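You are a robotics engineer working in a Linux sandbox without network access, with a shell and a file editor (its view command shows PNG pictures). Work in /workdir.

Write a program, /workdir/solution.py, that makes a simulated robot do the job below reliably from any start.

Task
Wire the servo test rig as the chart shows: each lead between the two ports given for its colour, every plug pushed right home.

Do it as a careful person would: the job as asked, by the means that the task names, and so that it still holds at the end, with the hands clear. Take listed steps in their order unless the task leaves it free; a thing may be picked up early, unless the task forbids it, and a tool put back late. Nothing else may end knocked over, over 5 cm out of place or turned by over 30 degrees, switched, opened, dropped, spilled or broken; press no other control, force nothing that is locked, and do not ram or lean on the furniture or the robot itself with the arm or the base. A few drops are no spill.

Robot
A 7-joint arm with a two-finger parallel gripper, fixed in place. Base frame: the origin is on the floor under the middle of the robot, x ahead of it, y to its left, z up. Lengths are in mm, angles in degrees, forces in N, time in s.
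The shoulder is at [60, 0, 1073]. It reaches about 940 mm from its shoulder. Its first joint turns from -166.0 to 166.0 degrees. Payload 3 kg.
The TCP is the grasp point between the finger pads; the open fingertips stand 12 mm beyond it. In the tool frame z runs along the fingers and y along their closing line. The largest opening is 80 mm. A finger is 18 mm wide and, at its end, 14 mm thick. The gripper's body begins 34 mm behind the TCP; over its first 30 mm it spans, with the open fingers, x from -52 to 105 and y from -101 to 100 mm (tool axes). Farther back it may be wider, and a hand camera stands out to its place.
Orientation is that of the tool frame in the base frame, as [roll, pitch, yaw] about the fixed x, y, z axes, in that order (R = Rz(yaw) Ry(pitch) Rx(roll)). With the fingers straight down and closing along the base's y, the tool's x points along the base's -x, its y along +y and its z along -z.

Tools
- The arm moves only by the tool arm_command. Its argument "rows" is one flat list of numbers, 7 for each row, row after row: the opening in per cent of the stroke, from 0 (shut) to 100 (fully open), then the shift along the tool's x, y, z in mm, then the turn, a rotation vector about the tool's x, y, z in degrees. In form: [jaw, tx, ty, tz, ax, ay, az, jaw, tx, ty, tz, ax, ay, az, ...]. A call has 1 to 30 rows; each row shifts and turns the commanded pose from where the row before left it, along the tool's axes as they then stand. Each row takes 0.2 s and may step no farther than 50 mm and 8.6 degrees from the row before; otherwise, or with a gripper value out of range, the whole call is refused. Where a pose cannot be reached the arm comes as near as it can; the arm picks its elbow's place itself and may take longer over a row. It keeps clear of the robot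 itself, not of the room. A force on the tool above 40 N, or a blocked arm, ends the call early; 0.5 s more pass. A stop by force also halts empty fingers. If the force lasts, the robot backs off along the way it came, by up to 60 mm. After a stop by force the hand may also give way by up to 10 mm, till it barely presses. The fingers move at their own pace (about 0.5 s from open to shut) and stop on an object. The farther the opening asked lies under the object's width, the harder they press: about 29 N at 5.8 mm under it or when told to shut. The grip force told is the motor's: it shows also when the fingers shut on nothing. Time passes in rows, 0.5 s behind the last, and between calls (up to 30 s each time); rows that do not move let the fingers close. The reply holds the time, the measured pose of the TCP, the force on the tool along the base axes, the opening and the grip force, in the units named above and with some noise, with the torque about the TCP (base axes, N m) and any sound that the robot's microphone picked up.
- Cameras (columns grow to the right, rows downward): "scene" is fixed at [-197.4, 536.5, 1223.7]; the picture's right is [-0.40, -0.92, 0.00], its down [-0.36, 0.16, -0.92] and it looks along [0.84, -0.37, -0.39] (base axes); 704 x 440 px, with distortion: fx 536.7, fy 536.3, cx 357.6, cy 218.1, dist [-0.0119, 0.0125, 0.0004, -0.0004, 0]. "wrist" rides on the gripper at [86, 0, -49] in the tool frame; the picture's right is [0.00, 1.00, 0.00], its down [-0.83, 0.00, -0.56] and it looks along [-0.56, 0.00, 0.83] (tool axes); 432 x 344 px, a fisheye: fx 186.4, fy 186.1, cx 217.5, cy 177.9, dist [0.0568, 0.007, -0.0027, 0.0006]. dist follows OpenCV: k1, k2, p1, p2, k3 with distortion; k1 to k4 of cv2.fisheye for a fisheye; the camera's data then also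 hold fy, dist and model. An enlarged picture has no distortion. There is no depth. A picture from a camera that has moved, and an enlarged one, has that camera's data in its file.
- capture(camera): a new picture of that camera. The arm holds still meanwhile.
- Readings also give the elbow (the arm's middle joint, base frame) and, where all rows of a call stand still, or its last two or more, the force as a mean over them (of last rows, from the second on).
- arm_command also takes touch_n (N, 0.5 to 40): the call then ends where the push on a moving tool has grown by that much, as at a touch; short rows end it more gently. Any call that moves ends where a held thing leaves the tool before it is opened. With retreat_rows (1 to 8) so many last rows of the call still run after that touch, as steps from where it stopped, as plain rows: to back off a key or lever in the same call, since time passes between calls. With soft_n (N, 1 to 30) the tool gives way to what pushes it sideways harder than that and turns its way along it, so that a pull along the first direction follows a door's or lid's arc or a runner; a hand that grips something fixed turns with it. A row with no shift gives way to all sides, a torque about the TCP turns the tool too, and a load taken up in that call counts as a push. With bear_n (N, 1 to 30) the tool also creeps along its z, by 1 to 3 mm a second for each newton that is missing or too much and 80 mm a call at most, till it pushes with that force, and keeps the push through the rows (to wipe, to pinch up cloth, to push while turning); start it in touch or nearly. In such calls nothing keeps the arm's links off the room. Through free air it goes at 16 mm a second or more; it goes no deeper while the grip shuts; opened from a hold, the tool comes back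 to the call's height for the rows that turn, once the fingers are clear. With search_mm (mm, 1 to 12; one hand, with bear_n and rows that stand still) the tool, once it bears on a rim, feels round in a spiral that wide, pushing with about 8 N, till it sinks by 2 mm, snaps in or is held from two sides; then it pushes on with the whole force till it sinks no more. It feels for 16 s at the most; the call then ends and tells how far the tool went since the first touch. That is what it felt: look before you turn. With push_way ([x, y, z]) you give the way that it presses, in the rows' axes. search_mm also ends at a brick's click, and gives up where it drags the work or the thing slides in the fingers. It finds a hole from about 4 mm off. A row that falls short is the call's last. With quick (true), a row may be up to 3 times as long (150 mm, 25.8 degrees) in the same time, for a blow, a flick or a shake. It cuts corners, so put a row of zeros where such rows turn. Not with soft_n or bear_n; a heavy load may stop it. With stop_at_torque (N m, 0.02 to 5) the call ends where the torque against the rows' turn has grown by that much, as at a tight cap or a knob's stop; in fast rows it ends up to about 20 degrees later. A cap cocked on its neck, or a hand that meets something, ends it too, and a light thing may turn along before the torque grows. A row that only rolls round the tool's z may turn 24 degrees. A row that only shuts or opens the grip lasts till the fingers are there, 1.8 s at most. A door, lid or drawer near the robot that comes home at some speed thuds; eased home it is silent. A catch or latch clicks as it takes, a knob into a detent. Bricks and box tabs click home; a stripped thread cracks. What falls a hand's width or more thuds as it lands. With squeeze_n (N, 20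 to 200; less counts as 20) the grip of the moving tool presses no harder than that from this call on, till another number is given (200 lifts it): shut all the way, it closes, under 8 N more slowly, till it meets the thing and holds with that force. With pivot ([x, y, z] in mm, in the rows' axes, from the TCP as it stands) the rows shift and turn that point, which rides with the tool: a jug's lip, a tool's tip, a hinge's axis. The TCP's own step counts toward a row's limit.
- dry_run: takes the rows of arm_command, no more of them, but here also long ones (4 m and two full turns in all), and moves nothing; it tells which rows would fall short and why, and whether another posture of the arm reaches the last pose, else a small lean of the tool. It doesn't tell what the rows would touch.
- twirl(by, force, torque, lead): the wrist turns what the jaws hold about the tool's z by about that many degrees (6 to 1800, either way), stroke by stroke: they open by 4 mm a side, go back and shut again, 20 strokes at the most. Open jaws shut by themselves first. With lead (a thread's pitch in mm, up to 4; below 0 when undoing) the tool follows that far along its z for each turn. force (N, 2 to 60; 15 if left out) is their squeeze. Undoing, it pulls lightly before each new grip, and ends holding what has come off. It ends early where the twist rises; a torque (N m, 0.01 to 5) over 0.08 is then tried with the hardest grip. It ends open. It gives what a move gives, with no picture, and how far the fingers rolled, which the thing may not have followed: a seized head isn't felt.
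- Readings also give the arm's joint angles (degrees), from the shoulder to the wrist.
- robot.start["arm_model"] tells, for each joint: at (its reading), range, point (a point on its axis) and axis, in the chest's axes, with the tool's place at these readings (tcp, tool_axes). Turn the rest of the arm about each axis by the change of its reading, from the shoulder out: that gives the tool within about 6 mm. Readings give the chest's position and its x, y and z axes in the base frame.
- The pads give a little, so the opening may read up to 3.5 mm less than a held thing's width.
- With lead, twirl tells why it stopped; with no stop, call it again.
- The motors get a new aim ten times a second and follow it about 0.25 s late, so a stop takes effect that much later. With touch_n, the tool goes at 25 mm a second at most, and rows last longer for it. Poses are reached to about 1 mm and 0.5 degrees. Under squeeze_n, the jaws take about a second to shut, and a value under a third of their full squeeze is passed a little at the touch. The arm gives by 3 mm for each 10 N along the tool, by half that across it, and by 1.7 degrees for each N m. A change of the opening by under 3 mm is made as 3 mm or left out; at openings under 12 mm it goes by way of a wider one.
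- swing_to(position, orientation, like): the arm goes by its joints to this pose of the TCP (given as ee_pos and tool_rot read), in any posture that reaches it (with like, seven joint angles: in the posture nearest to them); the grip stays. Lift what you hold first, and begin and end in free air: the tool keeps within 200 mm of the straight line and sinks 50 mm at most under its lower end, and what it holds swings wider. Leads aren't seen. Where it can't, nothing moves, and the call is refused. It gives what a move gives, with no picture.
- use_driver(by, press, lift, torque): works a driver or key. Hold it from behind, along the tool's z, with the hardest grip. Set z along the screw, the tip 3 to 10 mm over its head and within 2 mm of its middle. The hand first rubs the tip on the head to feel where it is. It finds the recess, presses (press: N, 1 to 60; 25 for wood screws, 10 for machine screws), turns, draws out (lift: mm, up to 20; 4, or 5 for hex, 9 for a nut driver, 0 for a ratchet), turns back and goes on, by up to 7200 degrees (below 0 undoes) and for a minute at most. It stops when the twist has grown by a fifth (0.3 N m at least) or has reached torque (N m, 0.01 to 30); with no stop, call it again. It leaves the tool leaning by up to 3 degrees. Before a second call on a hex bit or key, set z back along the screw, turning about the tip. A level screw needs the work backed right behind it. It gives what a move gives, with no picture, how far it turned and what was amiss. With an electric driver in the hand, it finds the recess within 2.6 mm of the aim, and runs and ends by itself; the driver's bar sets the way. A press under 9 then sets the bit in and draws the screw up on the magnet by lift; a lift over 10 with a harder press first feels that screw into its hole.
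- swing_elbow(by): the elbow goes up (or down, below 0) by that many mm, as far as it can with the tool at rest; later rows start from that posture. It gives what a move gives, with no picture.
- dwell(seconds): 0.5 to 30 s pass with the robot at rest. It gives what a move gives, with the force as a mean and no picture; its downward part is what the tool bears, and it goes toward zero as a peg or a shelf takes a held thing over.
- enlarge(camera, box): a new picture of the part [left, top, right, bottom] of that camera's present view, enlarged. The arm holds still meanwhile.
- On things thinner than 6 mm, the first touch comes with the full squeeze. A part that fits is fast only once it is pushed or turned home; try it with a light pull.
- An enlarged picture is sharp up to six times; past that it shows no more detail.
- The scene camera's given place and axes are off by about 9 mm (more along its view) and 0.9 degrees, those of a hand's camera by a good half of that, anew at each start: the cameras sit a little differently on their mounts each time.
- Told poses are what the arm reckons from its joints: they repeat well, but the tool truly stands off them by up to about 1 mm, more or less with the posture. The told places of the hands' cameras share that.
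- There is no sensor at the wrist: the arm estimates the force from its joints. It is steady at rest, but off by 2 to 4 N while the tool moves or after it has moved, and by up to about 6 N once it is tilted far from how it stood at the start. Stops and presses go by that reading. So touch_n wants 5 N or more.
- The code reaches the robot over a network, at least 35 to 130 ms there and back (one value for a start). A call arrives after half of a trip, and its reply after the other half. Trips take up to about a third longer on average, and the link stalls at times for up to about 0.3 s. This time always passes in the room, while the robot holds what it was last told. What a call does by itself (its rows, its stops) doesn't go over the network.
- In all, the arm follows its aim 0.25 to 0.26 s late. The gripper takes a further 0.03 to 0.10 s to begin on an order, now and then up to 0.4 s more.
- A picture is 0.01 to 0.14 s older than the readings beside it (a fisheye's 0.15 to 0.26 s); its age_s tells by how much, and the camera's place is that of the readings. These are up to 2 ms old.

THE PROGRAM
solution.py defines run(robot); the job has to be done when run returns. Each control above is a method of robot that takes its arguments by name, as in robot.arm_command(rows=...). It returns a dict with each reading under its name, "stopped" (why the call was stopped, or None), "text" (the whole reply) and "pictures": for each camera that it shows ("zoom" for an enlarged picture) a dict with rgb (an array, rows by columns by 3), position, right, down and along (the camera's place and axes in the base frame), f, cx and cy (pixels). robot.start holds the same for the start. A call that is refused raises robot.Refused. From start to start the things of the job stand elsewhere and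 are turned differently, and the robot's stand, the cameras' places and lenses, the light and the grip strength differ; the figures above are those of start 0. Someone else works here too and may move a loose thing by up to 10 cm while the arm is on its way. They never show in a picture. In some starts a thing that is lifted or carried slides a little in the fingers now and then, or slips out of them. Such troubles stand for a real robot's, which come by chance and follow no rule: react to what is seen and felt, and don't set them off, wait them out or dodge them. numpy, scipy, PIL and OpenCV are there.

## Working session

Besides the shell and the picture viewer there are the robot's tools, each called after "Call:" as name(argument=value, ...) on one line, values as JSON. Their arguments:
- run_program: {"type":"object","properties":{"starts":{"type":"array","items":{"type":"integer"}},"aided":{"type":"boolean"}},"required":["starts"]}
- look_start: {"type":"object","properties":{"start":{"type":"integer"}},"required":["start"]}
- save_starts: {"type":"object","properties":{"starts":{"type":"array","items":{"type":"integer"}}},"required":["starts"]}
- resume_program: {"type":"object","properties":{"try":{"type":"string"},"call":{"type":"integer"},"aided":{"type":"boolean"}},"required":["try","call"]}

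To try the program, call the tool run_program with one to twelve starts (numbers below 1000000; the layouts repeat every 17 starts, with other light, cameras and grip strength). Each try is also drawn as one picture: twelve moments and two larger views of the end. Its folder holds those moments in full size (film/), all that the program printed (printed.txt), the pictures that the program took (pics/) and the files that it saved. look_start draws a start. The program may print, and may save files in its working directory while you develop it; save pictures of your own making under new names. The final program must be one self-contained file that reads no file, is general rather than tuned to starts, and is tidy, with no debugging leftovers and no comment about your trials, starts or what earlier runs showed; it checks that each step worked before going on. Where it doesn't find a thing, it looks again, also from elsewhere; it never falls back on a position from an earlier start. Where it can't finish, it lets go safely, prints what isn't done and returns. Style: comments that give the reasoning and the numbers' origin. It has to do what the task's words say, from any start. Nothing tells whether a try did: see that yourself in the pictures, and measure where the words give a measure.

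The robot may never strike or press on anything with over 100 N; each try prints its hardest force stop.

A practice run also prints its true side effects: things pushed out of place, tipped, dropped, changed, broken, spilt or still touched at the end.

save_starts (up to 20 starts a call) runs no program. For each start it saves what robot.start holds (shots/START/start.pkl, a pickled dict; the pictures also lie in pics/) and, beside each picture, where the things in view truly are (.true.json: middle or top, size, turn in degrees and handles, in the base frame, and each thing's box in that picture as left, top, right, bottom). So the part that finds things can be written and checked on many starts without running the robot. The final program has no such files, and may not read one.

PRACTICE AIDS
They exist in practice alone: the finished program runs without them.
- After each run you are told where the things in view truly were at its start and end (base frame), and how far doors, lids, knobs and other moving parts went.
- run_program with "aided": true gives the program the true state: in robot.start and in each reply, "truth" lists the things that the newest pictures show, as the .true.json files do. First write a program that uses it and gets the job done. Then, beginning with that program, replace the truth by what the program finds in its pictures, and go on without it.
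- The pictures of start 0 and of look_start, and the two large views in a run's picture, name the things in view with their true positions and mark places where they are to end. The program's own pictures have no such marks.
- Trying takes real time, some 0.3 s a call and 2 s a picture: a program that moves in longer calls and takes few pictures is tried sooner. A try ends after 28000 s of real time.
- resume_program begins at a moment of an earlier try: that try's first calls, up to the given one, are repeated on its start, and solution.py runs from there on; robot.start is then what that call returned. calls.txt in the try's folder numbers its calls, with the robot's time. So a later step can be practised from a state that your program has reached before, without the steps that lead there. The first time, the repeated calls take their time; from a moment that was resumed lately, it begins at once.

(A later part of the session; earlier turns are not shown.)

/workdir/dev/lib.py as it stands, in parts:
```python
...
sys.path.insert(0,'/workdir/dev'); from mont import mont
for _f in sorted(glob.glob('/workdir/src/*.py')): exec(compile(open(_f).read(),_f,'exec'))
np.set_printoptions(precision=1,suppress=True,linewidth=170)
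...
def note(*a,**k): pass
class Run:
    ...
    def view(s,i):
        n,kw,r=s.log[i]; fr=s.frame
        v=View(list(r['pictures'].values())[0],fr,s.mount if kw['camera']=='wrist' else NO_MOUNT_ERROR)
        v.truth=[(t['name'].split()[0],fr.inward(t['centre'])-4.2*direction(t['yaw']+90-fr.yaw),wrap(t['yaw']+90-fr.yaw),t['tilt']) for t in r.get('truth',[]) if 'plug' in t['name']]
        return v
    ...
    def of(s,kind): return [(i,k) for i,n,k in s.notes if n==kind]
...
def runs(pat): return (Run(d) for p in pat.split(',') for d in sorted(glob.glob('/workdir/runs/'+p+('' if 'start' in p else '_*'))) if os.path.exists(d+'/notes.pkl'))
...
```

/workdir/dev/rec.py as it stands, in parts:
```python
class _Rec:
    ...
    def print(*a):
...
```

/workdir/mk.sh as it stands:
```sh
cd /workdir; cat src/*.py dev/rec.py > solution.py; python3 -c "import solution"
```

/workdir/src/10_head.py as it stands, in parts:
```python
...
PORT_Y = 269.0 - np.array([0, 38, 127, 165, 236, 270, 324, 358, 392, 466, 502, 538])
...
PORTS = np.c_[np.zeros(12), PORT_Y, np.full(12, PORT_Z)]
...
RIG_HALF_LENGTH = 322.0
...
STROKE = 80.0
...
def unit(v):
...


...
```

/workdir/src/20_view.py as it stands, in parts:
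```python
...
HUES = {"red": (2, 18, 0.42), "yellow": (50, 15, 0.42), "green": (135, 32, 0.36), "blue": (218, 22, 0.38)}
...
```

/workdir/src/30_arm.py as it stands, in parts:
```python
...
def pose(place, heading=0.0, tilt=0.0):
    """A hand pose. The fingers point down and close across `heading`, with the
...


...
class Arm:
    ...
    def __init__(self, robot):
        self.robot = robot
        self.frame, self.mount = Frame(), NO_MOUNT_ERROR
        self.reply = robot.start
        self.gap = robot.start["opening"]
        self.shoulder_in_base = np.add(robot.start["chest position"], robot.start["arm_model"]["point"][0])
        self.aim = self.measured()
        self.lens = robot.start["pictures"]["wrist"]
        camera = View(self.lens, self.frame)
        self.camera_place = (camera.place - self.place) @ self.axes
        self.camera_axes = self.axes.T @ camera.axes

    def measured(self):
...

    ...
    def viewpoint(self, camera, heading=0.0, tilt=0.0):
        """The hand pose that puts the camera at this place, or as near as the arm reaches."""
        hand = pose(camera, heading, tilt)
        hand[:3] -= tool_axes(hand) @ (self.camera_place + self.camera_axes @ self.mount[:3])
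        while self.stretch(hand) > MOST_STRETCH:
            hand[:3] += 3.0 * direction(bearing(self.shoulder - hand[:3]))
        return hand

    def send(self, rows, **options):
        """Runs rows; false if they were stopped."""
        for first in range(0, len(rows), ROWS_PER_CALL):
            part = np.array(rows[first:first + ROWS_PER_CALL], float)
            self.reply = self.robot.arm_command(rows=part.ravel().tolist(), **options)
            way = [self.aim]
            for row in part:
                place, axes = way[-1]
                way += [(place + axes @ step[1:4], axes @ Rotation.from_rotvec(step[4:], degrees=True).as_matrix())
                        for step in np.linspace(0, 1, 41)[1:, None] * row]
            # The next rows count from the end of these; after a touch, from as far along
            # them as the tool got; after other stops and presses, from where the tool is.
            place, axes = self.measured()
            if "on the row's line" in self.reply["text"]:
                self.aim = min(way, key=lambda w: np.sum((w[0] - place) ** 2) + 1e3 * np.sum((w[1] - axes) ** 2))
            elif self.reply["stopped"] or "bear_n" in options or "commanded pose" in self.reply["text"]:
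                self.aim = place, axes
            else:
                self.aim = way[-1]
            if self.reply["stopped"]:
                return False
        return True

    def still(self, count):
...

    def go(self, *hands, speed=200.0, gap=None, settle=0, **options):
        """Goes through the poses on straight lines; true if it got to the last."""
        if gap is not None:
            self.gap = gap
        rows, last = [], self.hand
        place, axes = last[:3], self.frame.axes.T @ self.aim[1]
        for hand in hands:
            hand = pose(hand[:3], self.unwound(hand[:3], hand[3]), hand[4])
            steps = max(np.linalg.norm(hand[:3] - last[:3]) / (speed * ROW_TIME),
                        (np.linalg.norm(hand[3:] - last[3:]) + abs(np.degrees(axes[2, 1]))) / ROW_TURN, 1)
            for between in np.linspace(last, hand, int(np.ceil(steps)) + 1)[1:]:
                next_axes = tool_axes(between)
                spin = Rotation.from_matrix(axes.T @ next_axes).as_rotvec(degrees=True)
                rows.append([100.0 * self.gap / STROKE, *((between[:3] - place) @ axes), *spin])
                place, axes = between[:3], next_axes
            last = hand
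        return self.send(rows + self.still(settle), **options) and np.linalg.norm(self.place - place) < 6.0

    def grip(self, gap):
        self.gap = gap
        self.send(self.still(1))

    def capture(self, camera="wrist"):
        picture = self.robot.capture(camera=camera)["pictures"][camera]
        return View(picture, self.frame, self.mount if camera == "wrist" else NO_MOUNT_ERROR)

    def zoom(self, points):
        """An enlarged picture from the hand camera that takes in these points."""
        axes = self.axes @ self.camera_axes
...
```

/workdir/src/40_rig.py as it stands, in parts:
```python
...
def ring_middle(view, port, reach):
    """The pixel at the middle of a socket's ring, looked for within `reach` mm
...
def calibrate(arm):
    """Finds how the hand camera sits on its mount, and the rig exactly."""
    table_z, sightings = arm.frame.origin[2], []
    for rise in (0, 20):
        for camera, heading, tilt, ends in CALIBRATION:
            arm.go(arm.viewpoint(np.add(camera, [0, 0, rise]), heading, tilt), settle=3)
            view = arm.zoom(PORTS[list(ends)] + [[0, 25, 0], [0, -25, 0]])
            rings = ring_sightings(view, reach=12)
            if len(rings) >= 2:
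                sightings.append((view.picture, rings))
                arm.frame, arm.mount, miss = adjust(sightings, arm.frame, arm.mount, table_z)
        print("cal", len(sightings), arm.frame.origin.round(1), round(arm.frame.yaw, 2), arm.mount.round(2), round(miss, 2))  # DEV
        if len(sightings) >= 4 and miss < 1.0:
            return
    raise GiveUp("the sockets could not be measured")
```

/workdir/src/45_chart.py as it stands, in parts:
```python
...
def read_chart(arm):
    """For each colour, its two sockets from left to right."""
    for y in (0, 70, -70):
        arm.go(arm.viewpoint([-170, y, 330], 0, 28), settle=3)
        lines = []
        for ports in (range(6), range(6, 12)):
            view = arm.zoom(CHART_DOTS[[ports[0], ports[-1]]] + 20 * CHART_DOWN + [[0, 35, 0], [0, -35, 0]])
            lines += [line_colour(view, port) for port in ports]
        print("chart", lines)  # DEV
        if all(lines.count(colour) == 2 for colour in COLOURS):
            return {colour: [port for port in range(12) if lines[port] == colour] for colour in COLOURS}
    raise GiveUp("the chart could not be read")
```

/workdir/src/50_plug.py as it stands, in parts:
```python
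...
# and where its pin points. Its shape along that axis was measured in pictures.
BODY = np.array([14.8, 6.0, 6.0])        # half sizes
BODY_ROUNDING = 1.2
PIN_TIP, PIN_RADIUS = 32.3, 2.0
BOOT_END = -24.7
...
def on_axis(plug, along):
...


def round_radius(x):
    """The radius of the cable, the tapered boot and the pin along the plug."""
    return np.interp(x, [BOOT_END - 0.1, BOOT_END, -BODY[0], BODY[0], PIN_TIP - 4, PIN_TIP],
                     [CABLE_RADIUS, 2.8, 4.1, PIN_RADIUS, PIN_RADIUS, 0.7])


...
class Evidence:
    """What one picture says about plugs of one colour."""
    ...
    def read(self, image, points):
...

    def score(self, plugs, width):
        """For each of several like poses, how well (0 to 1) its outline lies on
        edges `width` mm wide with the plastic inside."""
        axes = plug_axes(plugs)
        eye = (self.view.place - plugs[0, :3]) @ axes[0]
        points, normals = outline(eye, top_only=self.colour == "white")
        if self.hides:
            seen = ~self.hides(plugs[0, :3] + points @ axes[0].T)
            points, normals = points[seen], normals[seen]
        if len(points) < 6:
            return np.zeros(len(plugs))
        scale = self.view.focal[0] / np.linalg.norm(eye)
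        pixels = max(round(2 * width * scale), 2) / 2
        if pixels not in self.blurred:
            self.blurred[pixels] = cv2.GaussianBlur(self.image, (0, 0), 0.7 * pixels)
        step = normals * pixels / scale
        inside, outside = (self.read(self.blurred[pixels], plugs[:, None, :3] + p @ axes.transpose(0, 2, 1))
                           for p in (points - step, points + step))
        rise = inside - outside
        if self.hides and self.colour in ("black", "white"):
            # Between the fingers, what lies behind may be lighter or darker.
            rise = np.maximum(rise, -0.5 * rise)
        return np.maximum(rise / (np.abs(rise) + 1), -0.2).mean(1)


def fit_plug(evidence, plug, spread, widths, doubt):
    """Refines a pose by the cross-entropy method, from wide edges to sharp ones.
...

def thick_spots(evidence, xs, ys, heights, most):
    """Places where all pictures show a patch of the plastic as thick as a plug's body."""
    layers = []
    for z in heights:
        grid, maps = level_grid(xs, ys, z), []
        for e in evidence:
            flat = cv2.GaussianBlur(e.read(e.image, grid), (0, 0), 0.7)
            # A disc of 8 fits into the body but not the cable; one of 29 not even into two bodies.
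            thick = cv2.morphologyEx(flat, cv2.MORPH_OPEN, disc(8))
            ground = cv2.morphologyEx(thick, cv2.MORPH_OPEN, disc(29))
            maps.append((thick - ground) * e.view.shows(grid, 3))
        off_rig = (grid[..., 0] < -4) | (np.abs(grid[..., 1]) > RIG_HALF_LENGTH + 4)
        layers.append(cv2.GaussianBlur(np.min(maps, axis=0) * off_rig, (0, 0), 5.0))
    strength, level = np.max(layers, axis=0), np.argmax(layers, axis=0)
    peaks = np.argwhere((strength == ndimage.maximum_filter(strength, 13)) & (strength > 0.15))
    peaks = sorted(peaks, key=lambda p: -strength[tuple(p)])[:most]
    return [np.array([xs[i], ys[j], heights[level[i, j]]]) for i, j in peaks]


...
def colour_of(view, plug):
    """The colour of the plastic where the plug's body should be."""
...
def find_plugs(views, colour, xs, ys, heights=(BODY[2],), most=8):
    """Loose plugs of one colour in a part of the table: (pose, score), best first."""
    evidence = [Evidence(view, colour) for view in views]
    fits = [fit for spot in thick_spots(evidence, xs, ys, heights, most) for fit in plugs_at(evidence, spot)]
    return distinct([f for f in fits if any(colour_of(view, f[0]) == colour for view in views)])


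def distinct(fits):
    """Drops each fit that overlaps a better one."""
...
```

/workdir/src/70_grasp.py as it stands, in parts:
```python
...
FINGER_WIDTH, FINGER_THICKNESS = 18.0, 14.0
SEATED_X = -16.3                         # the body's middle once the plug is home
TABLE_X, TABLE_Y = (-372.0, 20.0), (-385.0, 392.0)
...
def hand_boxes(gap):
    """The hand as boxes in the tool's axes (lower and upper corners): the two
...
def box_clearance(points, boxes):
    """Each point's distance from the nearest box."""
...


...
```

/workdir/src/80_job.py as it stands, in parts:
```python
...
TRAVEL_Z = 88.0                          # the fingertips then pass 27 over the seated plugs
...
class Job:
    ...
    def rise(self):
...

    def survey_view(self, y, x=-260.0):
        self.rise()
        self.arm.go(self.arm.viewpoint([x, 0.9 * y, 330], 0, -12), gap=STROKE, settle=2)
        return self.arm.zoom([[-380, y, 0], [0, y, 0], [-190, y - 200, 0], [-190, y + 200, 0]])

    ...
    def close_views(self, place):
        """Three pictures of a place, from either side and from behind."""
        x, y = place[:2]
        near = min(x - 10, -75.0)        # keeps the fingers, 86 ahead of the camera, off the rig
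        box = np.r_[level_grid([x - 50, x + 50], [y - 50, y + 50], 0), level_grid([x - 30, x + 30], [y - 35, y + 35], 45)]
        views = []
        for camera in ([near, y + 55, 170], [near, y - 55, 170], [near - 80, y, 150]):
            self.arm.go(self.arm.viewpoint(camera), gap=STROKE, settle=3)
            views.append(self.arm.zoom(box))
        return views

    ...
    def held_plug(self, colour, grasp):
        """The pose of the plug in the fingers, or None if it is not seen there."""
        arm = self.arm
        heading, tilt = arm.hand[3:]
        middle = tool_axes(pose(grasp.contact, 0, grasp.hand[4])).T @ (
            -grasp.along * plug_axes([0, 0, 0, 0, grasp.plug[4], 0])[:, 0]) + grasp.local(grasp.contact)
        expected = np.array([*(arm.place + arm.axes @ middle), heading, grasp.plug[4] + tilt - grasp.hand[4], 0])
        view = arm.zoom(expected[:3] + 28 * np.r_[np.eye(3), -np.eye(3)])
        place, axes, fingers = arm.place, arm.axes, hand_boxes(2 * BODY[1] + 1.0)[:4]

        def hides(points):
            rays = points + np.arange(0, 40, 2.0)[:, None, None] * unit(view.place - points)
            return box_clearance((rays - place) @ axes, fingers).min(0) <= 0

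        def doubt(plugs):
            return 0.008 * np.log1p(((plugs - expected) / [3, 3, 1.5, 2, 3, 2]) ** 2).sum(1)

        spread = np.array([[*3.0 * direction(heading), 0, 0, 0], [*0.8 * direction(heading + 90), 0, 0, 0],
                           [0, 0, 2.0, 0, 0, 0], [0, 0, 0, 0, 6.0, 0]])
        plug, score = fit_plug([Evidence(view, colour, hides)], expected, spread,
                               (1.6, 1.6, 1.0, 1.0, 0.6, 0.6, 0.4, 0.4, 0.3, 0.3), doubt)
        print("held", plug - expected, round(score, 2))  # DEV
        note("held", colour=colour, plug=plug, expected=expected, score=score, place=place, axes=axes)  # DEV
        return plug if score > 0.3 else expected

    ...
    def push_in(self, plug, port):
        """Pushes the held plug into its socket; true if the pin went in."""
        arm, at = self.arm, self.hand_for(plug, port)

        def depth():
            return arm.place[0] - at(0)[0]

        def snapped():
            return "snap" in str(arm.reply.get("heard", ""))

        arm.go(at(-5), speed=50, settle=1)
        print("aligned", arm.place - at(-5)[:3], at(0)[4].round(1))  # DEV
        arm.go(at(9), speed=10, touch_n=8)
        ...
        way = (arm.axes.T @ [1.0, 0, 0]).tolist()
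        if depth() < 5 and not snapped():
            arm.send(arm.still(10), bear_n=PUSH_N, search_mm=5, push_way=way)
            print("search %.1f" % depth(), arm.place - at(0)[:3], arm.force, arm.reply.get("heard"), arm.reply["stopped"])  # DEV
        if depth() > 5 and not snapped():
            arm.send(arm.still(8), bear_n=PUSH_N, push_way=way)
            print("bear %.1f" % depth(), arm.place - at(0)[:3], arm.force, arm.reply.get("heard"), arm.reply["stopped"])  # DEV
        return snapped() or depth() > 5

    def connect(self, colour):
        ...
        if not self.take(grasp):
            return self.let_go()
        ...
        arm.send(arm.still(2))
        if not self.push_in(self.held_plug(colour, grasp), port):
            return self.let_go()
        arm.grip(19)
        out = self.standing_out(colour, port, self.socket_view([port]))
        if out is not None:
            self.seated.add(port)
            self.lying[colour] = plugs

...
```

View /workdir/v/a.png

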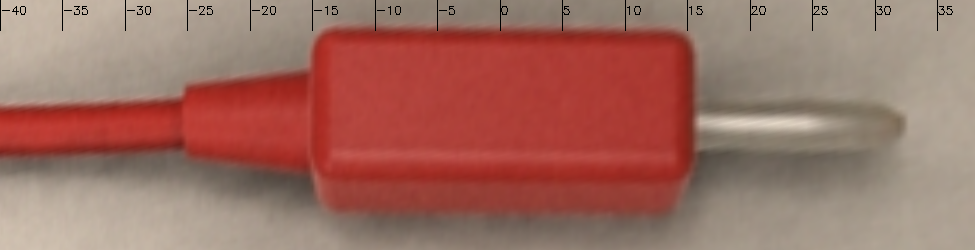

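```bash
cd /workdir && sed -i 's/4\.2\*direction/3.5*direction/g' dev/*.py && python3 - <<'E'
def sub(p,*pairs):
    p='/workdir/src/'+p; s=open(p).read()
    for a,b in pairs:
        assert s.count(a)==1,(p,a,s.count(a)); s=s.replace(a,b)
    open(p,'w').write(s)
open('/workdir/dev/ed.py','w').write('''def sub(p,*pairs):
    p='/workdir/src/'+p; s=open(p).read()
    for a,b in pairs:
        assert s.count(a)==1,(p,a,s.count(a)); s=s.replace(a,b)
    open(p,'w').write(s)
def between(p,a,b,new):
    p='/workdir/src/'+p; s=open(p).read(); assert s.count(a)==1,(a,s.count(a))
    i=s.index(a); j=s.index(b,i+1) if b else len(s); open(p,'w').write(s[:i]+new+s[j:])
''')
sub('50_plug.py',("[14.8, 6.0, 6.0]","[15.0, 6.0, 6.0]"),("BODY_ROUNDING = 1.2","BODY_ROUNDING = 2.2"),("32.3, 2.0","32.0, 2.0"),("-24.7","-25.0"),("2.8, 4.1,","2.7, 4.0,"),
 ('top_only=self.colour == "white")','top_only=self.colour == "white" and not self.hides)'))
sub('70_grasp.py',("SEATED_X = -16.3 ","SEATED_X = -14.5 "))
sub('30_arm.py',("(self.camera_place + self.camera_axes @ self.mount[:3])","self.camera_place"))
E
cat > dev/t9.py <<'E'
import sys; sys.path.insert(0,'/workdir/dev')
from lib import *
for r in runs('006'):
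    for i,k in r.of('held'):
        view=r.view(i); expected=k['expected']; place,axes=k['place'],k['axes']; fingers=hand_boxes(13)[:4]
        def hides(points):
            rays = points + np.arange(0, 40, 2.0)[:, None, None] * unit(view.place - points)
            return box_clearance((rays - place) @ axes, fingers).min(0) <= 0
        def doubt(plugs): return 0.008 * np.log1p(((plugs - expected) / [3, 3, 1.5, 2, 3, 2]) ** 2).sum(1)
        p,s=fit_plug([Evidence(view,k['colour'],hides)],expected,np.diag([3,.8,2,0,6,0])[[0,1,2,4]],(1.6, 1.6, 1.0, 1.0, 0.6, 0.6, 0.4, 0.4, 0.3, 0.3), doubt)
        T=[t for t in view.truth if t[0]==k['colour']]; t=min(T,key=lambda t:np.linalg.norm(t[1]-p[:3])) if T else None
        print(r.name,k['colour'],'%.2f'%s,p-expected,*((p[:3]-t[1],expected[:3]-t[1]) if t else ()))
E
python3 dev/t9.py; grep -v '^\.\.\.' runs/006_start0/printed.txt | grep -v close | cut -c1-200 | sed -n 11,36p
```

```text
006/0 white 0.67 [  0.7   0.6  -5.8   0.  -23.5   0. ] [ 0.   0.5 -6.5] [-0.6 -0.2 -0.7]
006/0 white 0.71 [-1.2  1.1 -0.2  0.  -4.   0. ] [ 0.6  0.6 -2.4] [ 1.8 -0.5 -2.3]
006/16 black 0.53 [ 2.8  1.3 -0.6  0.   0.8  0. ] [ 1.8  1.1 -0.3] [-1.  -0.2  0.3]
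006/2 green 0.72 [1.5 0.7 0.2 0.  1.3 0. ] [0.6 0.9 0.7] [-0.9  0.2  0.5]
006/3 black 0.57 [ 2.2  0.  -0.3  0.   1.7  0. ] [ 0.7 -0.2 -1. ] [-1.4 -0.2 -0.7]
006/3 black 0.63 [-0.2  0.4  0.3  0.   1.9  0. ] [ 0.9  0.7 -1.1] [ 1.1  0.3 -1.4]
006/3 blue 0.75 [-0.6  0.3 -2.   0.   0.4  0. ]
[23 36s] survey white [(array([ -70., -183.,   -4.]), 0.73), (array([ -68., -140.,    1.]), 0.7), (array([-133.,   19., -164.]), 0.64)]
[23 36s] ===== white 3
[29 43s] grasp -1 0 [ -68.1 -140.9   14.     0.9    0. ] floor 2.0 gap 22 cost 0.2 [0. 0. 0.] True
[32 51s] down [-0.2  0.2  0.2] [0.3 2.1 0.2] None
[33 52s] shut 11.3 29.1 [0.3 2.2 0.1]
[34 55s] lifted True 11.3 [0.4 1.3 0. ]
[37 72s] held [  1.2   0.8 -10.5   0.   -2.1   0. ] 0.5
[38 73s] aligned [-1.4 -0.8  1.1] 1.9
[39 75s] entered 1.6 [ 1.6 -0.7  0.2] [-1.2  2.3  0.6] True
[40 92s] search 1.9 [ 1.9 -3.4  4.9] [-7.1  1.8 -0.3] None None
[50 108s] survey white [(array([-103.,  103.,   19.]), 0.71), (array([-107., -150.,  -50.]), 0.67), (array([-138.,  170., -172.]), 0.61)]
[50 108s] ===== white 3
[56 115s] grasp -1 0 [-103.4  100.5   14.    19.     0. ] floor 2.0 gap 22 cost 0.2 [0. 0. 0.] True
[59 123s] down [ 2.6 -2.2 -1.2] [1.  1.4 0.2] None
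[60 124s] shut 11.3 29.1 [1.3 1.4 0. ]
[61 127s] lifted True 11.3 [-0.1  1.6  0.1]
[64 133s] held [-4.   1.  -6.2  0.  -2.   0. ] 0.56
[65 134s] aligned [ 2.2 -2.3  0.1] 1.9
[66 136s] entered -1.6 [-1.6 -2.6 -0.2] [-1.3  1.3  1.7] True
[67 153s] search -1.5 [-1.5 -4.   5.4] [-7.4  1.8  0.3] None None
[77 171s] survey white [(array([-104.,  102.,   17.]), 0.69), (array([-134.,  167., -170.]), 0.65), (array([-109., -142.,  -48.]), 0.65)]
[77 171s] ===== white 4
[83 177s] grasp -1 0 [-104.2   99.9   14.    16.4    0. ] floor 2.0 gap 22 cost 0.2 [0. 0. 0.] True
[86 185s] down [ 4.1 -2.2  1.4] [0.  0.1 1.5] None
[97 200s] survey white [(array([-104.,  102.,   18.]), 0.74), (array([-108., -142.,  -48.]), 0.66), (array([-135.,  167., -171.]), 0.62)]
[97 200s] ===== white 3
```

```bash
cd /workdir && python3 - <<'E'
import sys; sys.path.insert(0,'dev'); from ed import *
sub('30_arm.py',('''            elif self.reply["stopped"] or "bear_n" in options or "commanded pose" in self.reply["text"]:''','''            elif self.reply["stopped"] or "bear_n" in options or "commanded pose" in self.reply["text"]:'''),
('''        return self.send(rows + self.still(settle), **options) and np.linalg.norm(self.place - place) < 6.0
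''','''        return self.send(rows + self.still(settle), **options) and np.linalg.norm(self.place - place) < 6.0

    def rest_at(self, *hands, **options):
        """Goes to a pose in free air and comes to rest. There the tool stands within a
        millimetre of its aim, which puts right what a press has left unknown of it."""
        self.go(*hands, settle=3, **options)
        place, axes = self.measured()
        miss = Rotation.from_matrix(self.aim[1].T @ axes).as_rotvec(degrees=True)
        trust = 1.0 if np.linalg.norm(place - self.aim[0]) > 2.5 or np.linalg.norm(miss) > 1.0 else 0.3
        self.aim = (self.aim[0] + trust * (place - self.aim[0]),
                    self.aim[1] @ Rotation.from_rotvec(trust * miss, degrees=True).as_matrix())
'''))
sub('40_rig.py',("arm.go(arm.viewpoint(np.add(camera, [0, 0, rise]), heading, tilt), settle=3)","arm.rest_at(arm.viewpoint(np.add(camera, [0, 0, rise]), heading, tilt))"))
sub('45_chart.py',("arm.go(arm.viewpoint([-170, y, 330], 0, 28), settle=3)","arm.rest_at(arm.viewpoint([-170, y, 330], 0, 28))"))
sub('50_plug.py',('''    return distinct([f for f in fits if any(colour_of(view, f[0]) == colour for view in views)])''',
'''    return distinct([(plug, score) for plug, score in fits
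                     if off_rig(on_axis(plug, [BOOT_END, PIN_TIP]), -6.0).all()
                     and any(colour_of(view, plug) == colour for view in views)])'''),
('''        off_rig = (grid[..., 0] < -4) | (np.abs(grid[..., 1]) > RIG_HALF_LENGTH + 4)
''',''),("* off_rig, (0, 0)","* off_rig(grid, 4.0), (0, 0)"),
('''def thick_spots(''','''def off_rig(points, margin):
    return (points[..., 0] < -margin) | (np.abs(points[..., 1]) > RIG_HALF_LENGTH + margin)


def thick_spots('''))
sub('80_job.py',("self.arm.go(self.arm.viewpoint([x, 0.9 * y, 330], 0, -12), gap=STROKE, settle=2)","self.arm.rest_at(self.arm.viewpoint([x, 0.9 * y, 330], 0, -12), gap=STROKE)"),
("self.arm.go(self.arm.viewpoint(camera), gap=STROKE, settle=3)","self.arm.rest_at(self.arm.viewpoint(camera), gap=STROKE)"),
("([near, y + 55, 170], [near, y - 55, 170], [near - 80, y, 150])","([near, y + 55, 165], [near, y - 55, 165], [near - 80, y, 150])"),
("            return 0.008 * np.log1p(((plugs - expected)","            # Shadows can pass for the edges of black and of white plastic.\n            weight = 0.008 if colour in HUES else 0.02\n            return weight * np.log1p(((plugs - expected)"),
('''        self.rise()
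        self.arm.go(self.arm.viewpoint([-80, PORT_Y[ports].mean(), 175]), settle=3)
''','''        self.arm.rest_at(pose([-35, PORT_Y[ports].mean(), TRAVEL_Z + 12]), gap=STROKE)
'''),
('''        arm.grip(19)
''','''        arm.grip(19)
        # Backward, because a press may leave the aim some millimetres deep in the panel.
        arm.go(arm.hand + [-6, 0, 16, 0, 0], arm.hand + [-18, 0, 40, 0, 0], speed=90)
'''),
('''        if not self.push_in(self.held_plug(colour, grasp), port):
''','''        if not self.push_in(self.held_plug(colour, grasp), port):
            arm.rest_at(arm.hand - [30, 0, 0, 0, 0], speed=60)
'''),
('''        note("held",''','''        uv = ring_middle(view, int(np.abs(PORT_Y - plug[1]).argmin()), 4)  # DEV
        if uv is not None: ray = view.axes @ [*((uv - view.centre) / view.focal), 1]; print("ring", view.place - ray * view.place[0] / ray[0] - PORTS[np.abs(PORT_Y - plug[1]).argmin()])  # DEV
        note("held",'''),
('''        if depth() < 5 and not snapped():
''','''        if not snapped():
'''))
between('80_job.py','        if depth() > 5 and not snapped():','        return snapped() or','')
E
sh mk.sh
```

```text
(no output)
```

Call:
run_program(starts=[0,3,16,2,5,10], aided=true)

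```text
start 0: the program ran to its end; ended at 822 s after 412 calls; force stops 1, the hardest at 50 N; side effects: rig black lead is still touched; picture: runs/007_start0/film.png
truly, at the start (base frame, mm): green test lead middle [336.0, 365.0, 742.0]; green test plug middle [396.0, 484.0, 746.0], turned -36.0 degrees; green test plug middle [433.0, 457.0, 746.0], turned -36.0 degrees; red test lead middle [359.0, 255.0, 742.0]; red test plug middle [420.0, 370.0, 746.0], turned -38.0 degrees; red test plug middle [457.0, 341.0, 746.0], turned -38.0 degrees; yellow test lead middle [475.0, 144.0, 742.0]; yellow test plug middle [525.0, 268.0, 746.0], turned -32.0 degrees; yellow test plug middle [564.0, 243.0, 746.0], turned -32.0 degrees; black test lead middle [585.0, 104.0, 744.0]; black test plug middle [631.0, 228.0, 746.0], turned -30.0 degrees; black test plug middle [668.0, 202.0, 746.0], turned -29.0 degrees; white test lead middle [615.0, 60.0, 742.0]; white test plug middle [698.0, 163.0, 746.0], turned -44.0 degrees; white test plug middle [728.0, 130.0, 746.0], turned -49.0 degrees; blue test lead middle [681.0, -88.0, 742.0]
truly, at the end (base frame, mm): green test lead middle [655.0, 97.0, 759.0]; green test plug middle [722.0, 212.0, 783.0], turned -45.0 degrees; red test lead middle [376.0, 334.0, 751.0]; red test plug middle [466.0, 456.0, 782.0], turned -45.0 degrees; red test plug middle [511.0, 294.0, 746.0], turned -83.0 degrees; yellow test lead middle [654.0, 71.0, 753.0]; yellow test plug middle [562.0, 230.0, 746.0], turned 18.0 degrees; black test lead middle [496.0, 307.0, 807.0]; black test plug middle [445.0, 489.0, 783.0], turned -44.0 degrees; black test plug middle [634.0, 296.0, 783.0], turned -44.0 degrees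; white test lead middle [484.0, 240.0, 754.0]; white test plug middle [562.0, 372.0, 783.0], turned -45.0 degrees; white test plug middle [631.0, 188.0, 747.0], turned -96.0 degrees; blue test lead middle [663.0, 92.0, 763.0]; blue test plug middle [694.0, 231.0, 782.0], turned -44.0 degrees
4.,   50.]), 0.47)]
[398 793s] ===== yellow 6
[404 799s] close [('yellow', array([-113.8,    1.5,    5.9,   63.7,   -0. ,    2.9]), 0.73), ('black', array([-106.9,  -15.1,    7.5,   42.8,    2.3,   -0.2]), 0.45)]
[404 799s] grasp -4 0 [-115.5   -2.1   14.    63.7    0. ] floor 2.0 gap 20 cost 2.2 [ 9.8 19.7  0. ] True
[409 814s] down [ 1.6  1.  10.5] [4.2 2.2 0.2] stopped in row 2: the force on the tool changed by as much as was asked; the commanded pose now lies on the row's line, as far along as the tool got
[411 821s] seated [0, 1, 3, 5, 7, 8, 9, 10, 11]
real 867 s, cpu 77 s, pictures 114
...................................................................................................................................................................................................................................................................................................................................................................................................................................................................................................................................................................................................................................................................................................................................................................................................................................................................................................................................................................................................................................................................................................................................................................................................................................................................................................................................................................................................................................................................................................................................................................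.........................................................................................................................................................................................................................................................................................................................................................................................................

start 3: the program ran to its end; ended at 686 s after 363 calls; force stops 1, the hardest at 40 N; side effects: none; picture: runs/007_start3/film.png
truly, at the start (base frame, mm): green test lead middle [409.0, 1.0, 745.0]; green test plug middle [506.0, 86.0, 746.0], turned -63.0 degrees; green test plug middle [539.0, 48.0, 746.0], turned -63.0 degrees; red test lead middle [410.0, -30.0, 744.0]; red test plug middle [550.0, -13.0, 746.0], turned -90.0 degrees; red test plug middle [525.0, -58.0, 746.0], turned -82.0 degrees; yellow test lead middle [452.0, -97.0, 742.0]; yellow test plug middle [585.0, -97.0, 746.0], turned -100.0 degrees; yellow test plug middle [577.0, -142.0, 746.0], turned -100.0 degrees; black test lead middle [435.0, -217.0, 742.0]; black test plug middle [566.0, -213.0, 746.0], turned -99.0 degrees; black test plug middle [559.0, -258.0, 746.0], turned -99.0 degrees; white test lead middle [431.0, -315.0, 743.0]; white test plug middle [563.0, -326.0, 746.0], turned -108.0 degrees; white test plug middle [549.0, -370.0, 746.0], turned -108.0 degrees; blue test lead middle [341.0, -381.0, 742.0]
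truly, at the end (base frame, mm): green test lead middle [542.0, -267.0, 771.0]; green test plug middle [610.0, -311.0, 783.0], turned -91.0 degrees; green test plug middle [610.0, -385.0, 783.0], turned -91.0 degrees; red test lead middle [495.0, -170.0, 752.0]; red test plug middle [599.0, -183.0, 746.0], turned 125.0 degrees; red test plug middle [532.0, -90.0, 748.0], turned 121.0 degrees; yellow test lead middle [512.0, -315.0, 756.0]; yellow test plug middle [610.0, -243.0, 783.0], turned -90.0 degrees; yellow test plug middle [610.0, -457.0, 783.0], turned -90.0 degrees; black test lead middle [508.0, -68.0, 763.0]; black test plug middle [610.0, 81.0, 783.0], turned -90.0 degrees; black test plug middle [610.0, -189.0, 783.0], turned -90.0 degrees; white test lead middle [528.0, -242.0, 759.0]; white test plug middle [609.0, -84.0, 783.0], turned -90.0 degrees; white test plug middle [597.0, -414.0, 746.0], turned -149.0 degrees; blue test lead middle [518.0, -297.0, 762.0]
 -12. ,    7.5, -156.8,   -1.2,    8.9]), 0.31), ('black', array([-47.8,   5.9,   5.1,  46.8,  -0.4,   0.3]), 0.34), ('black', array([ -65.5,    6.9,   28.1, -149.7,    0.3,   -1.7]), 0.32), ('white', array([ -42.5,  -15.2,   10.7, -163.1,    4.4,  -56. ]), 0.38)]
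[347 649s] grasp -17 -25 [-55.7  20.5  23.8  -3.5  20. ] floor 9.4 gap 29 cost 14.2 [-21.2  24.    0. ] False
[354 666s] down [-1.   0.9  1.4] [-0.   4.3  2. ] None
[355 666s] shut 2.6 36.0 [-1.4  1.7  1.9]
[356 670s] lifted True 2.2 [-0.2  3.8 -0.1]
[361 683s] seated [0, 3, 5, 6, 7, 8, 9, 10, 11]
real 834 s, cpu 72 s, pictures 111
............................................................................................................................................................................................................................................................................................................................................................................................................................................................................................................................................................................................................................................................................................................................................................................................................................................................................................................................................................................................................................................................................................................................................................................................................................................................................................................................................................................................................................................................................................................................................................................................................................................................................................................................................................................................................................................................................................................................................................................

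start 16: the program ran to its end; ended at 699 s after 382 calls; force stops 0; side effects: none; picture: runs/007_start16/film.png
truly, at the start (base frame, mm): green test lead middle [221.0, 365.0, 742.0]; green test plug middle [295.0, 475.0, 746.0], turned -44.0 degrees; green test plug middle [328.0, 443.0, 746.0], turned -44.0 degrees; red test lead middle [336.0, 192.0, 741.0]; red test plug middle [412.0, 297.0, 746.0], turned -47.0 degrees; red test plug middle [444.0, 265.0, 746.0], turned -47.0 degrees; yellow test lead middle [353.0, 445.0, 743.0]; yellow test plug middle [465.0, 516.0, 746.0], turned -72.0 degrees; yellow test plug middle [480.0, 472.0, 746.0], turned -72.0 degrees; black test lead middle [454.0, 276.0, 742.0]; black test plug middle [536.0, 377.0, 746.0], turned -49.0 degrees; black test plug middle [566.0, 342.0, 746.0], turned -49.0 degrees; white test lead middle [521.0, 233.0, 742.0]; white test plug middle [628.0, 312.0, 746.0], turned -64.0 degrees; white test plug middle [648.0, 271.0, 746.0], turned -64.0 degrees; blue test lead middle [544.0, 51.0, 742.0]
truly, at the end (base frame, mm): green test lead middle [627.0, 196.0, 759.0]; green test plug middle [686.0, 317.0, 783.0], turned -45.0 degrees; green test plug middle [739.0, 265.0, 783.0], turned -45.0 degrees; red test lead middle [385.0, 443.0, 761.0]; red test plug middle [437.0, 568.0, 783.0], turned -45.0 degrees; red test plug middle [500.0, 505.0, 783.0], turned -45.0 degrees; yellow test lead middle [550.0, 327.0, 767.0]; yellow test plug middle [461.0, 527.0, 758.0], turned 32.0 degrees; yellow test plug middle [726.0, 204.0, 750.0], turned -94.0 degrees; black test lead middle [430.0, 425.0, 763.0]; black test plug middle [410.0, 595.0, 783.0], turned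 -45.0 degrees; black test plug middle [600.0, 404.0, 783.0], turned -46.0 degrees; white test lead middle [444.0, 386.0, 761.0]; white test plug middle [526.0, 478.0, 783.0], turned -45.0 degrees; white test plug middle [577.0, 428.0, 783.0], turned -45.0 degrees; blue test lead middle [623.0, 218.0, 755.0]
 -0. ] [-0.6 -0.4  0.3] None
[370 676s] shut 11.2 28.9 [-0.5 -0.3  0.1]
[371 680s] lifted True 11.2 [-0.  -0.3 -1.6]
[374 688s] held [ 2.2  0.6 -0.8  0.  -0.6  0. ] 0.67
[375 689s] aligned [-0.9  0.1 -0.5] 0.5
[376 691s] entered 7.4 [ 7.4  0.1 -0.6] [-4.4 -1.3  0. ] False
[377 694s] search 19.0 [19.  -0.1 -0.3] [-11.3  -0.4   0.9] snap stopped in row 10: it sank and bears again, or is held from two sides; the commanded pose is now the measured one
[381 697s] seated? red 2 [-0.8  0.2 -0.   0.   0.  -1.6] 0.69
[381 697s] seated [0, 1, 2, 3, 4, 5, 7, 8, 9, 10]
real 828 s, cpu 67 s, pictures 107
...................................................................................................................................................................................................................................................................................................................................................................................................................................................................................................................................................................................................................................................................................................................................................................................................................................................................................................................................................................................................................................................................................................................................................................................................................................................................................................................................................................................................................................................................................................................................................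.........................................................................................................................................................................................................................................................................................................................................................................................................................

start 2: the program ran to its end; ended at 763 s after 359 calls; force stops 0; side effects: none; picture: runs/007_start2/film.png
truly, at the start (base frame, mm): green test lead middle [405.0, 339.0, 742.0]; green test plug middle [432.0, 469.0, 746.0], turned -22.0 degrees; green test plug middle [475.0, 452.0, 746.0], turned -22.0 degrees; red test lead middle [393.0, 256.0, 745.0]; red test plug middle [471.0, 364.0, 746.0], turned -45.0 degrees; red test plug middle [521.0, 299.0, 750.0], turned -62.0 degrees; yellow test lead middle [502.0, 270.0, 742.0]; yellow test plug middle [624.0, 324.0, 746.0], turned -73.0 degrees; yellow test plug middle [635.0, 278.0, 746.0], turned -76.0 degrees; black test lead middle [566.0, 158.0, 742.0]; black test plug middle [680.0, 221.0, 746.0], turned -71.0 degrees; black test plug middle [695.0, 177.0, 746.0], turned -71.0 degrees; white test lead middle [743.0, 5.0, 742.0]; white test plug middle [739.0, 136.0, 746.0], turned -10.0 degrees; white test plug middle [784.0, 133.0, 746.0], turned -9.0 degrees; blue test lead middle [714.0, -21.0, 745.0]
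truly, at the end (base frame, mm): green test lead middle [726.0, 98.0, 757.0]; green test plug middle [793.0, 212.0, 783.0], turned -45.0 degrees; green test plug middle [845.0, 159.0, 783.0], turned -45.0 degrees; red test lead middle [482.0, 342.0, 761.0]; red test plug middle [543.0, 462.0, 783.0], turned -45.0 degrees; red test plug middle [602.0, 395.0, 783.0], turned -45.0 degrees; yellow test lead middle [734.0, 98.0, 754.0]; yellow test plug middle [707.0, 273.0, 746.0], turned -9.0 degrees; yellow test plug middle [896.0, 108.0, 783.0], turned -45.0 degrees; black test lead middle [533.0, 315.0, 764.0]; black test plug middle [512.0, 485.0, 783.0], turned -44.0 degrees; black test plug middle [703.0, 294.0, 783.0], turned -46.0 degrees; white test lead middle [571.0, 253.0, 760.0]; white test plug middle [633.0, 372.0, 783.0], turned -45.0 degrees; white test plug middle [683.0, 322.0, 783.0], turned -45.0 degrees; blue test lead middle [732.0, 100.0, 761.0]
9  0. ] [1.6 0.  4.4] None
[347 729s] shut 11.3 36.3 [1.6 0.4 3.9]
[348 733s] lifted True 11.0 [0.8 1.1 2.4]
[351 747s] held [ 2.1  0.9  2.2  0.  -5.8  0. ] 0.48
[352 748s] aligned [ 0.2 -1.1  0.2] 22.0
[353 750s] entered 1.5 [ 1.5 -1.1 -0.2] [-1.1 -0.   1.5] True
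[354 756s] search 19.5 [19.5  0.5  1.1] [-11.7   0.9   3.6] snap stopped in row 10: it sank and bears again, or is held from two sides; the commanded pose is now the measured one
[358 761s] seated? white 4 [-0.   0.4 -0.1  0.   0.   0.9] 0.68
[358 761s] seated [0, 1, 2, 3, 4, 5, 6, 7, 8, 9, 10, 11]
real 797 s, cpu 60 s, pictures 97
............................................................................................................................................................................................................................................................................................................................................................................................................................................................................................................................................................................................................................................................................................................................................................................................................................................................................................................................................................................................................................................................................................................................................................................................................................................................................................................................................................................................................................................................................................................................................................................................................................................................................................................................................................................................................................................................................................................................................................................

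start 5: the program ran to its end; ended at 931 s after 460 calls; force stops 0; side effects: none; picture: runs/007_start5/film.png
truly, at the start (base frame, mm): green test lead middle [336.0, 526.0, 742.0]; green test plug middle [358.0, 657.0, 746.0], turned -19.0 degrees; green test plug middle [401.0, 642.0, 746.0], turned -19.0 degrees; red test lead middle [338.0, 314.0, 742.0]; red test plug middle [409.0, 424.0, 746.0], turned -42.0 degrees; red test plug middle [434.0, 400.0, 746.0], turned -38.0 degrees; yellow test lead middle [428.0, 404.0, 743.0]; yellow test plug middle [529.0, 488.0, 746.0], turned -59.0 degrees; yellow test plug middle [553.0, 448.0, 746.0], turned -59.0 degrees; black test lead middle [474.0, 325.0, 742.0]; black test plug middle [593.0, 367.0, 746.0], turned -83.0 degrees; black test plug middle [609.0, 323.0, 746.0], turned -83.0 degrees; white test lead middle [631.0, 212.0, 742.0]; white test plug middle [695.0, 329.0, 746.0], turned -38.0 degrees; white test plug middle [731.0, 300.0, 746.0], turned -38.0 degrees; blue test lead middle [711.0, 27.0, 742.0]
truly, at the end (base frame, mm): green test lead middle [655.0, 238.0, 761.0]; green test plug middle [722.0, 353.0, 783.0], turned -45.0 degrees; green test plug middle [775.0, 301.0, 783.0], turned -45.0 degrees; red test lead middle [368.0, 321.0, 742.0]; red test plug middle [491.0, 358.0, 746.0], turned -77.0 degrees; red test plug middle [493.0, 345.0, 746.0], turned -72.0 degrees; yellow test lead middle [611.0, 235.0, 751.0]; yellow test plug middle [403.0, 331.0, 749.0], turned 75.0 degrees; yellow test plug middle [821.0, 246.0, 783.0], turned -46.0 degrees; black test lead middle [468.0, 456.0, 762.0]; black test plug middle [442.0, 626.0, 783.0], turned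 -45.0 degrees; black test plug middle [636.0, 439.0, 783.0], turned -45.0 degrees; white test lead middle [515.0, 385.0, 760.0]; white test plug middle [562.0, 514.0, 783.0], turned -45.0 degrees; white test plug middle [612.0, 464.0, 783.0], turned -45.0 degrees; blue test lead middle [661.0, 240.0, 765.0]
-0.1  0.2] [ 0.2 -1.6  1.4] None
[448 906s] shut 11.0 39.6 [ 0.3 -1.6  1.4]
[449 910s] lifted True 11.0 [ 0.  -0.4 -0.4]
[452 918s] held [ 0.2 -0.3 -0.2  0.  -0.4  0. ] 0.74
[453 919s] aligned [ 0.3 -0.  -0.1] 4.7
[454 921s] entered 2.5 [ 2.5 -0.5 -0.1] [ 0.6 -0.1 -0.1] True
[455 925s] search 17.5 [17.5 -0.2  0.3] [-9.3  0.4 -0.4] snap stopped in row 10: it sank and bears again, or is held from two sides; the commanded pose is now the measured one
[459 928s] seated? blue 10 [-0.8  0.3 -0.   0.   0.  -1.5] 0.85
[459 928s] seated [0, 3, 4, 5, 7, 8, 9, 10, 11]
real 944 s, cpu 81 s, pictures 133
...................................................................................................................................................................................................................................................................................................................................................................................................................................................................................................................................................................................................................................................................................................................................................................................................................................................................................................................................................................................................................................................................................................................................................................................................................................................................................................................................................................................................................................................................................................................................................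.........................................................................................................................................................................................................................................................................................................................................................................................................................

start 10: the program ran to its end; ended at 636 s after 320 calls; force stops 0; side effects: none; picture: runs/007_start10/film.png
truly, at the start (base frame, mm): green test lead middle [415.0, -234.0, 742.0]; green test plug middle [491.0, -344.0, 746.0], turned -155.0 degrees; green test plug middle [449.0, -363.0, 746.0], turned -155.0 degrees; red test lead middle [198.0, -299.0, 742.0]; red test plug middle [315.0, -356.0, 746.0], turned -126.0 degrees; red test plug middle [288.0, -393.0, 746.0], turned -126.0 degrees; yellow test lead middle [247.0, -399.0, 742.0]; yellow test plug middle [378.0, -418.0, 746.0], turned -134.0 degrees; yellow test plug middle [346.0, -451.0, 746.0], turned -134.0 degrees; black test lead middle [93.0, -437.0, 742.0]; black test plug middle [196.0, -517.0, 746.0], turned -138.0 degrees; black test plug middle [162.0, -548.0, 746.0], turned -138.0 degrees; white test lead middle [59.0, -550.0, 742.0]; white test plug middle [171.0, -621.0, 746.0], turned -132.0 degrees; white test plug middle [140.0, -655.0, 746.0], turned -132.0 degrees; blue test lead middle [-39.0, -587.0, 742.0]
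truly, at the end (base frame, mm): green test lead middle [95.0, -586.0, 760.0]; green test plug middle [212.0, -652.0, 783.0], turned -135.0 degrees; green test plug middle [159.0, -704.0, 783.0], turned -135.0 degrees; red test lead middle [334.0, -353.0, 761.0]; red test plug middle [462.0, -401.0, 783.0], turned -135.0 degrees; red test plug middle [399.0, -464.0, 783.0], turned -135.0 degrees; yellow test lead middle [97.0, -613.0, 759.0]; yellow test plug middle [260.0, -604.0, 783.0], turned -135.0 degrees; yellow test plug middle [108.0, -755.0, 783.0], turned -135.0 degrees; black test lead middle [319.0, -395.0, 768.0]; black test plug middle [489.0, -374.0, 783.0], turned -135.0 degrees; black test plug middle [298.0, -565.0, 783.0], turned -135.0 degrees; white test lead middle [275.0, -412.0, 759.0]; white test plug middle [372.0, -491.0, 783.0], turned -135.0 degrees; white test plug middle [321.0, -540.0, 783.0], turned -135.0 degrees; blue test lead middle [99.0, -590.0, 764.0]
-0.3] [-1.7  1.   1. ] None
[308 610s] shut 11.2 31.8 [-1.6  1.   0.9]
[309 613s] lifted True 11.2 [-0.9 -0.9 -1.8]
[312 622s] held [1.3 1.4 0.9 0.  0.3 0. ] 0.8
[313 623s] aligned [-0.3 -0.4 -0.2] 3.8
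[314 625s] entered 6.6 [ 6.6 -0.3  0.2] [-3.2  1.8 -0.1] False
[315 629s] search 16.8 [16.8 -0.   0.5] [-12.    3.5   1.6] snap stopped in row 10: it sank and bears again, or is held from two sides; the commanded pose is now the measured one
[319 633s] seated? blue 10 [-0.6 -0.2 -0.   0.   0.   0.9] 0.85
[319 633s] seated [0, 1, 2, 3, 4, 5, 6, 7, 8, 9, 10, 11]
real 644 s, cpu 51 s, pictures 92
............................................................................................................................................................................................................................................................................................................................................................................................................................................................................................................................................................................................................................................................................................................................................................................................................................................................................................................................................................................................................................................................................................................................................................................................................................................................................................................................................................................................................................................................................................................................................................................................................................................................................................................................................................................................................................................................................................................................................................................
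```

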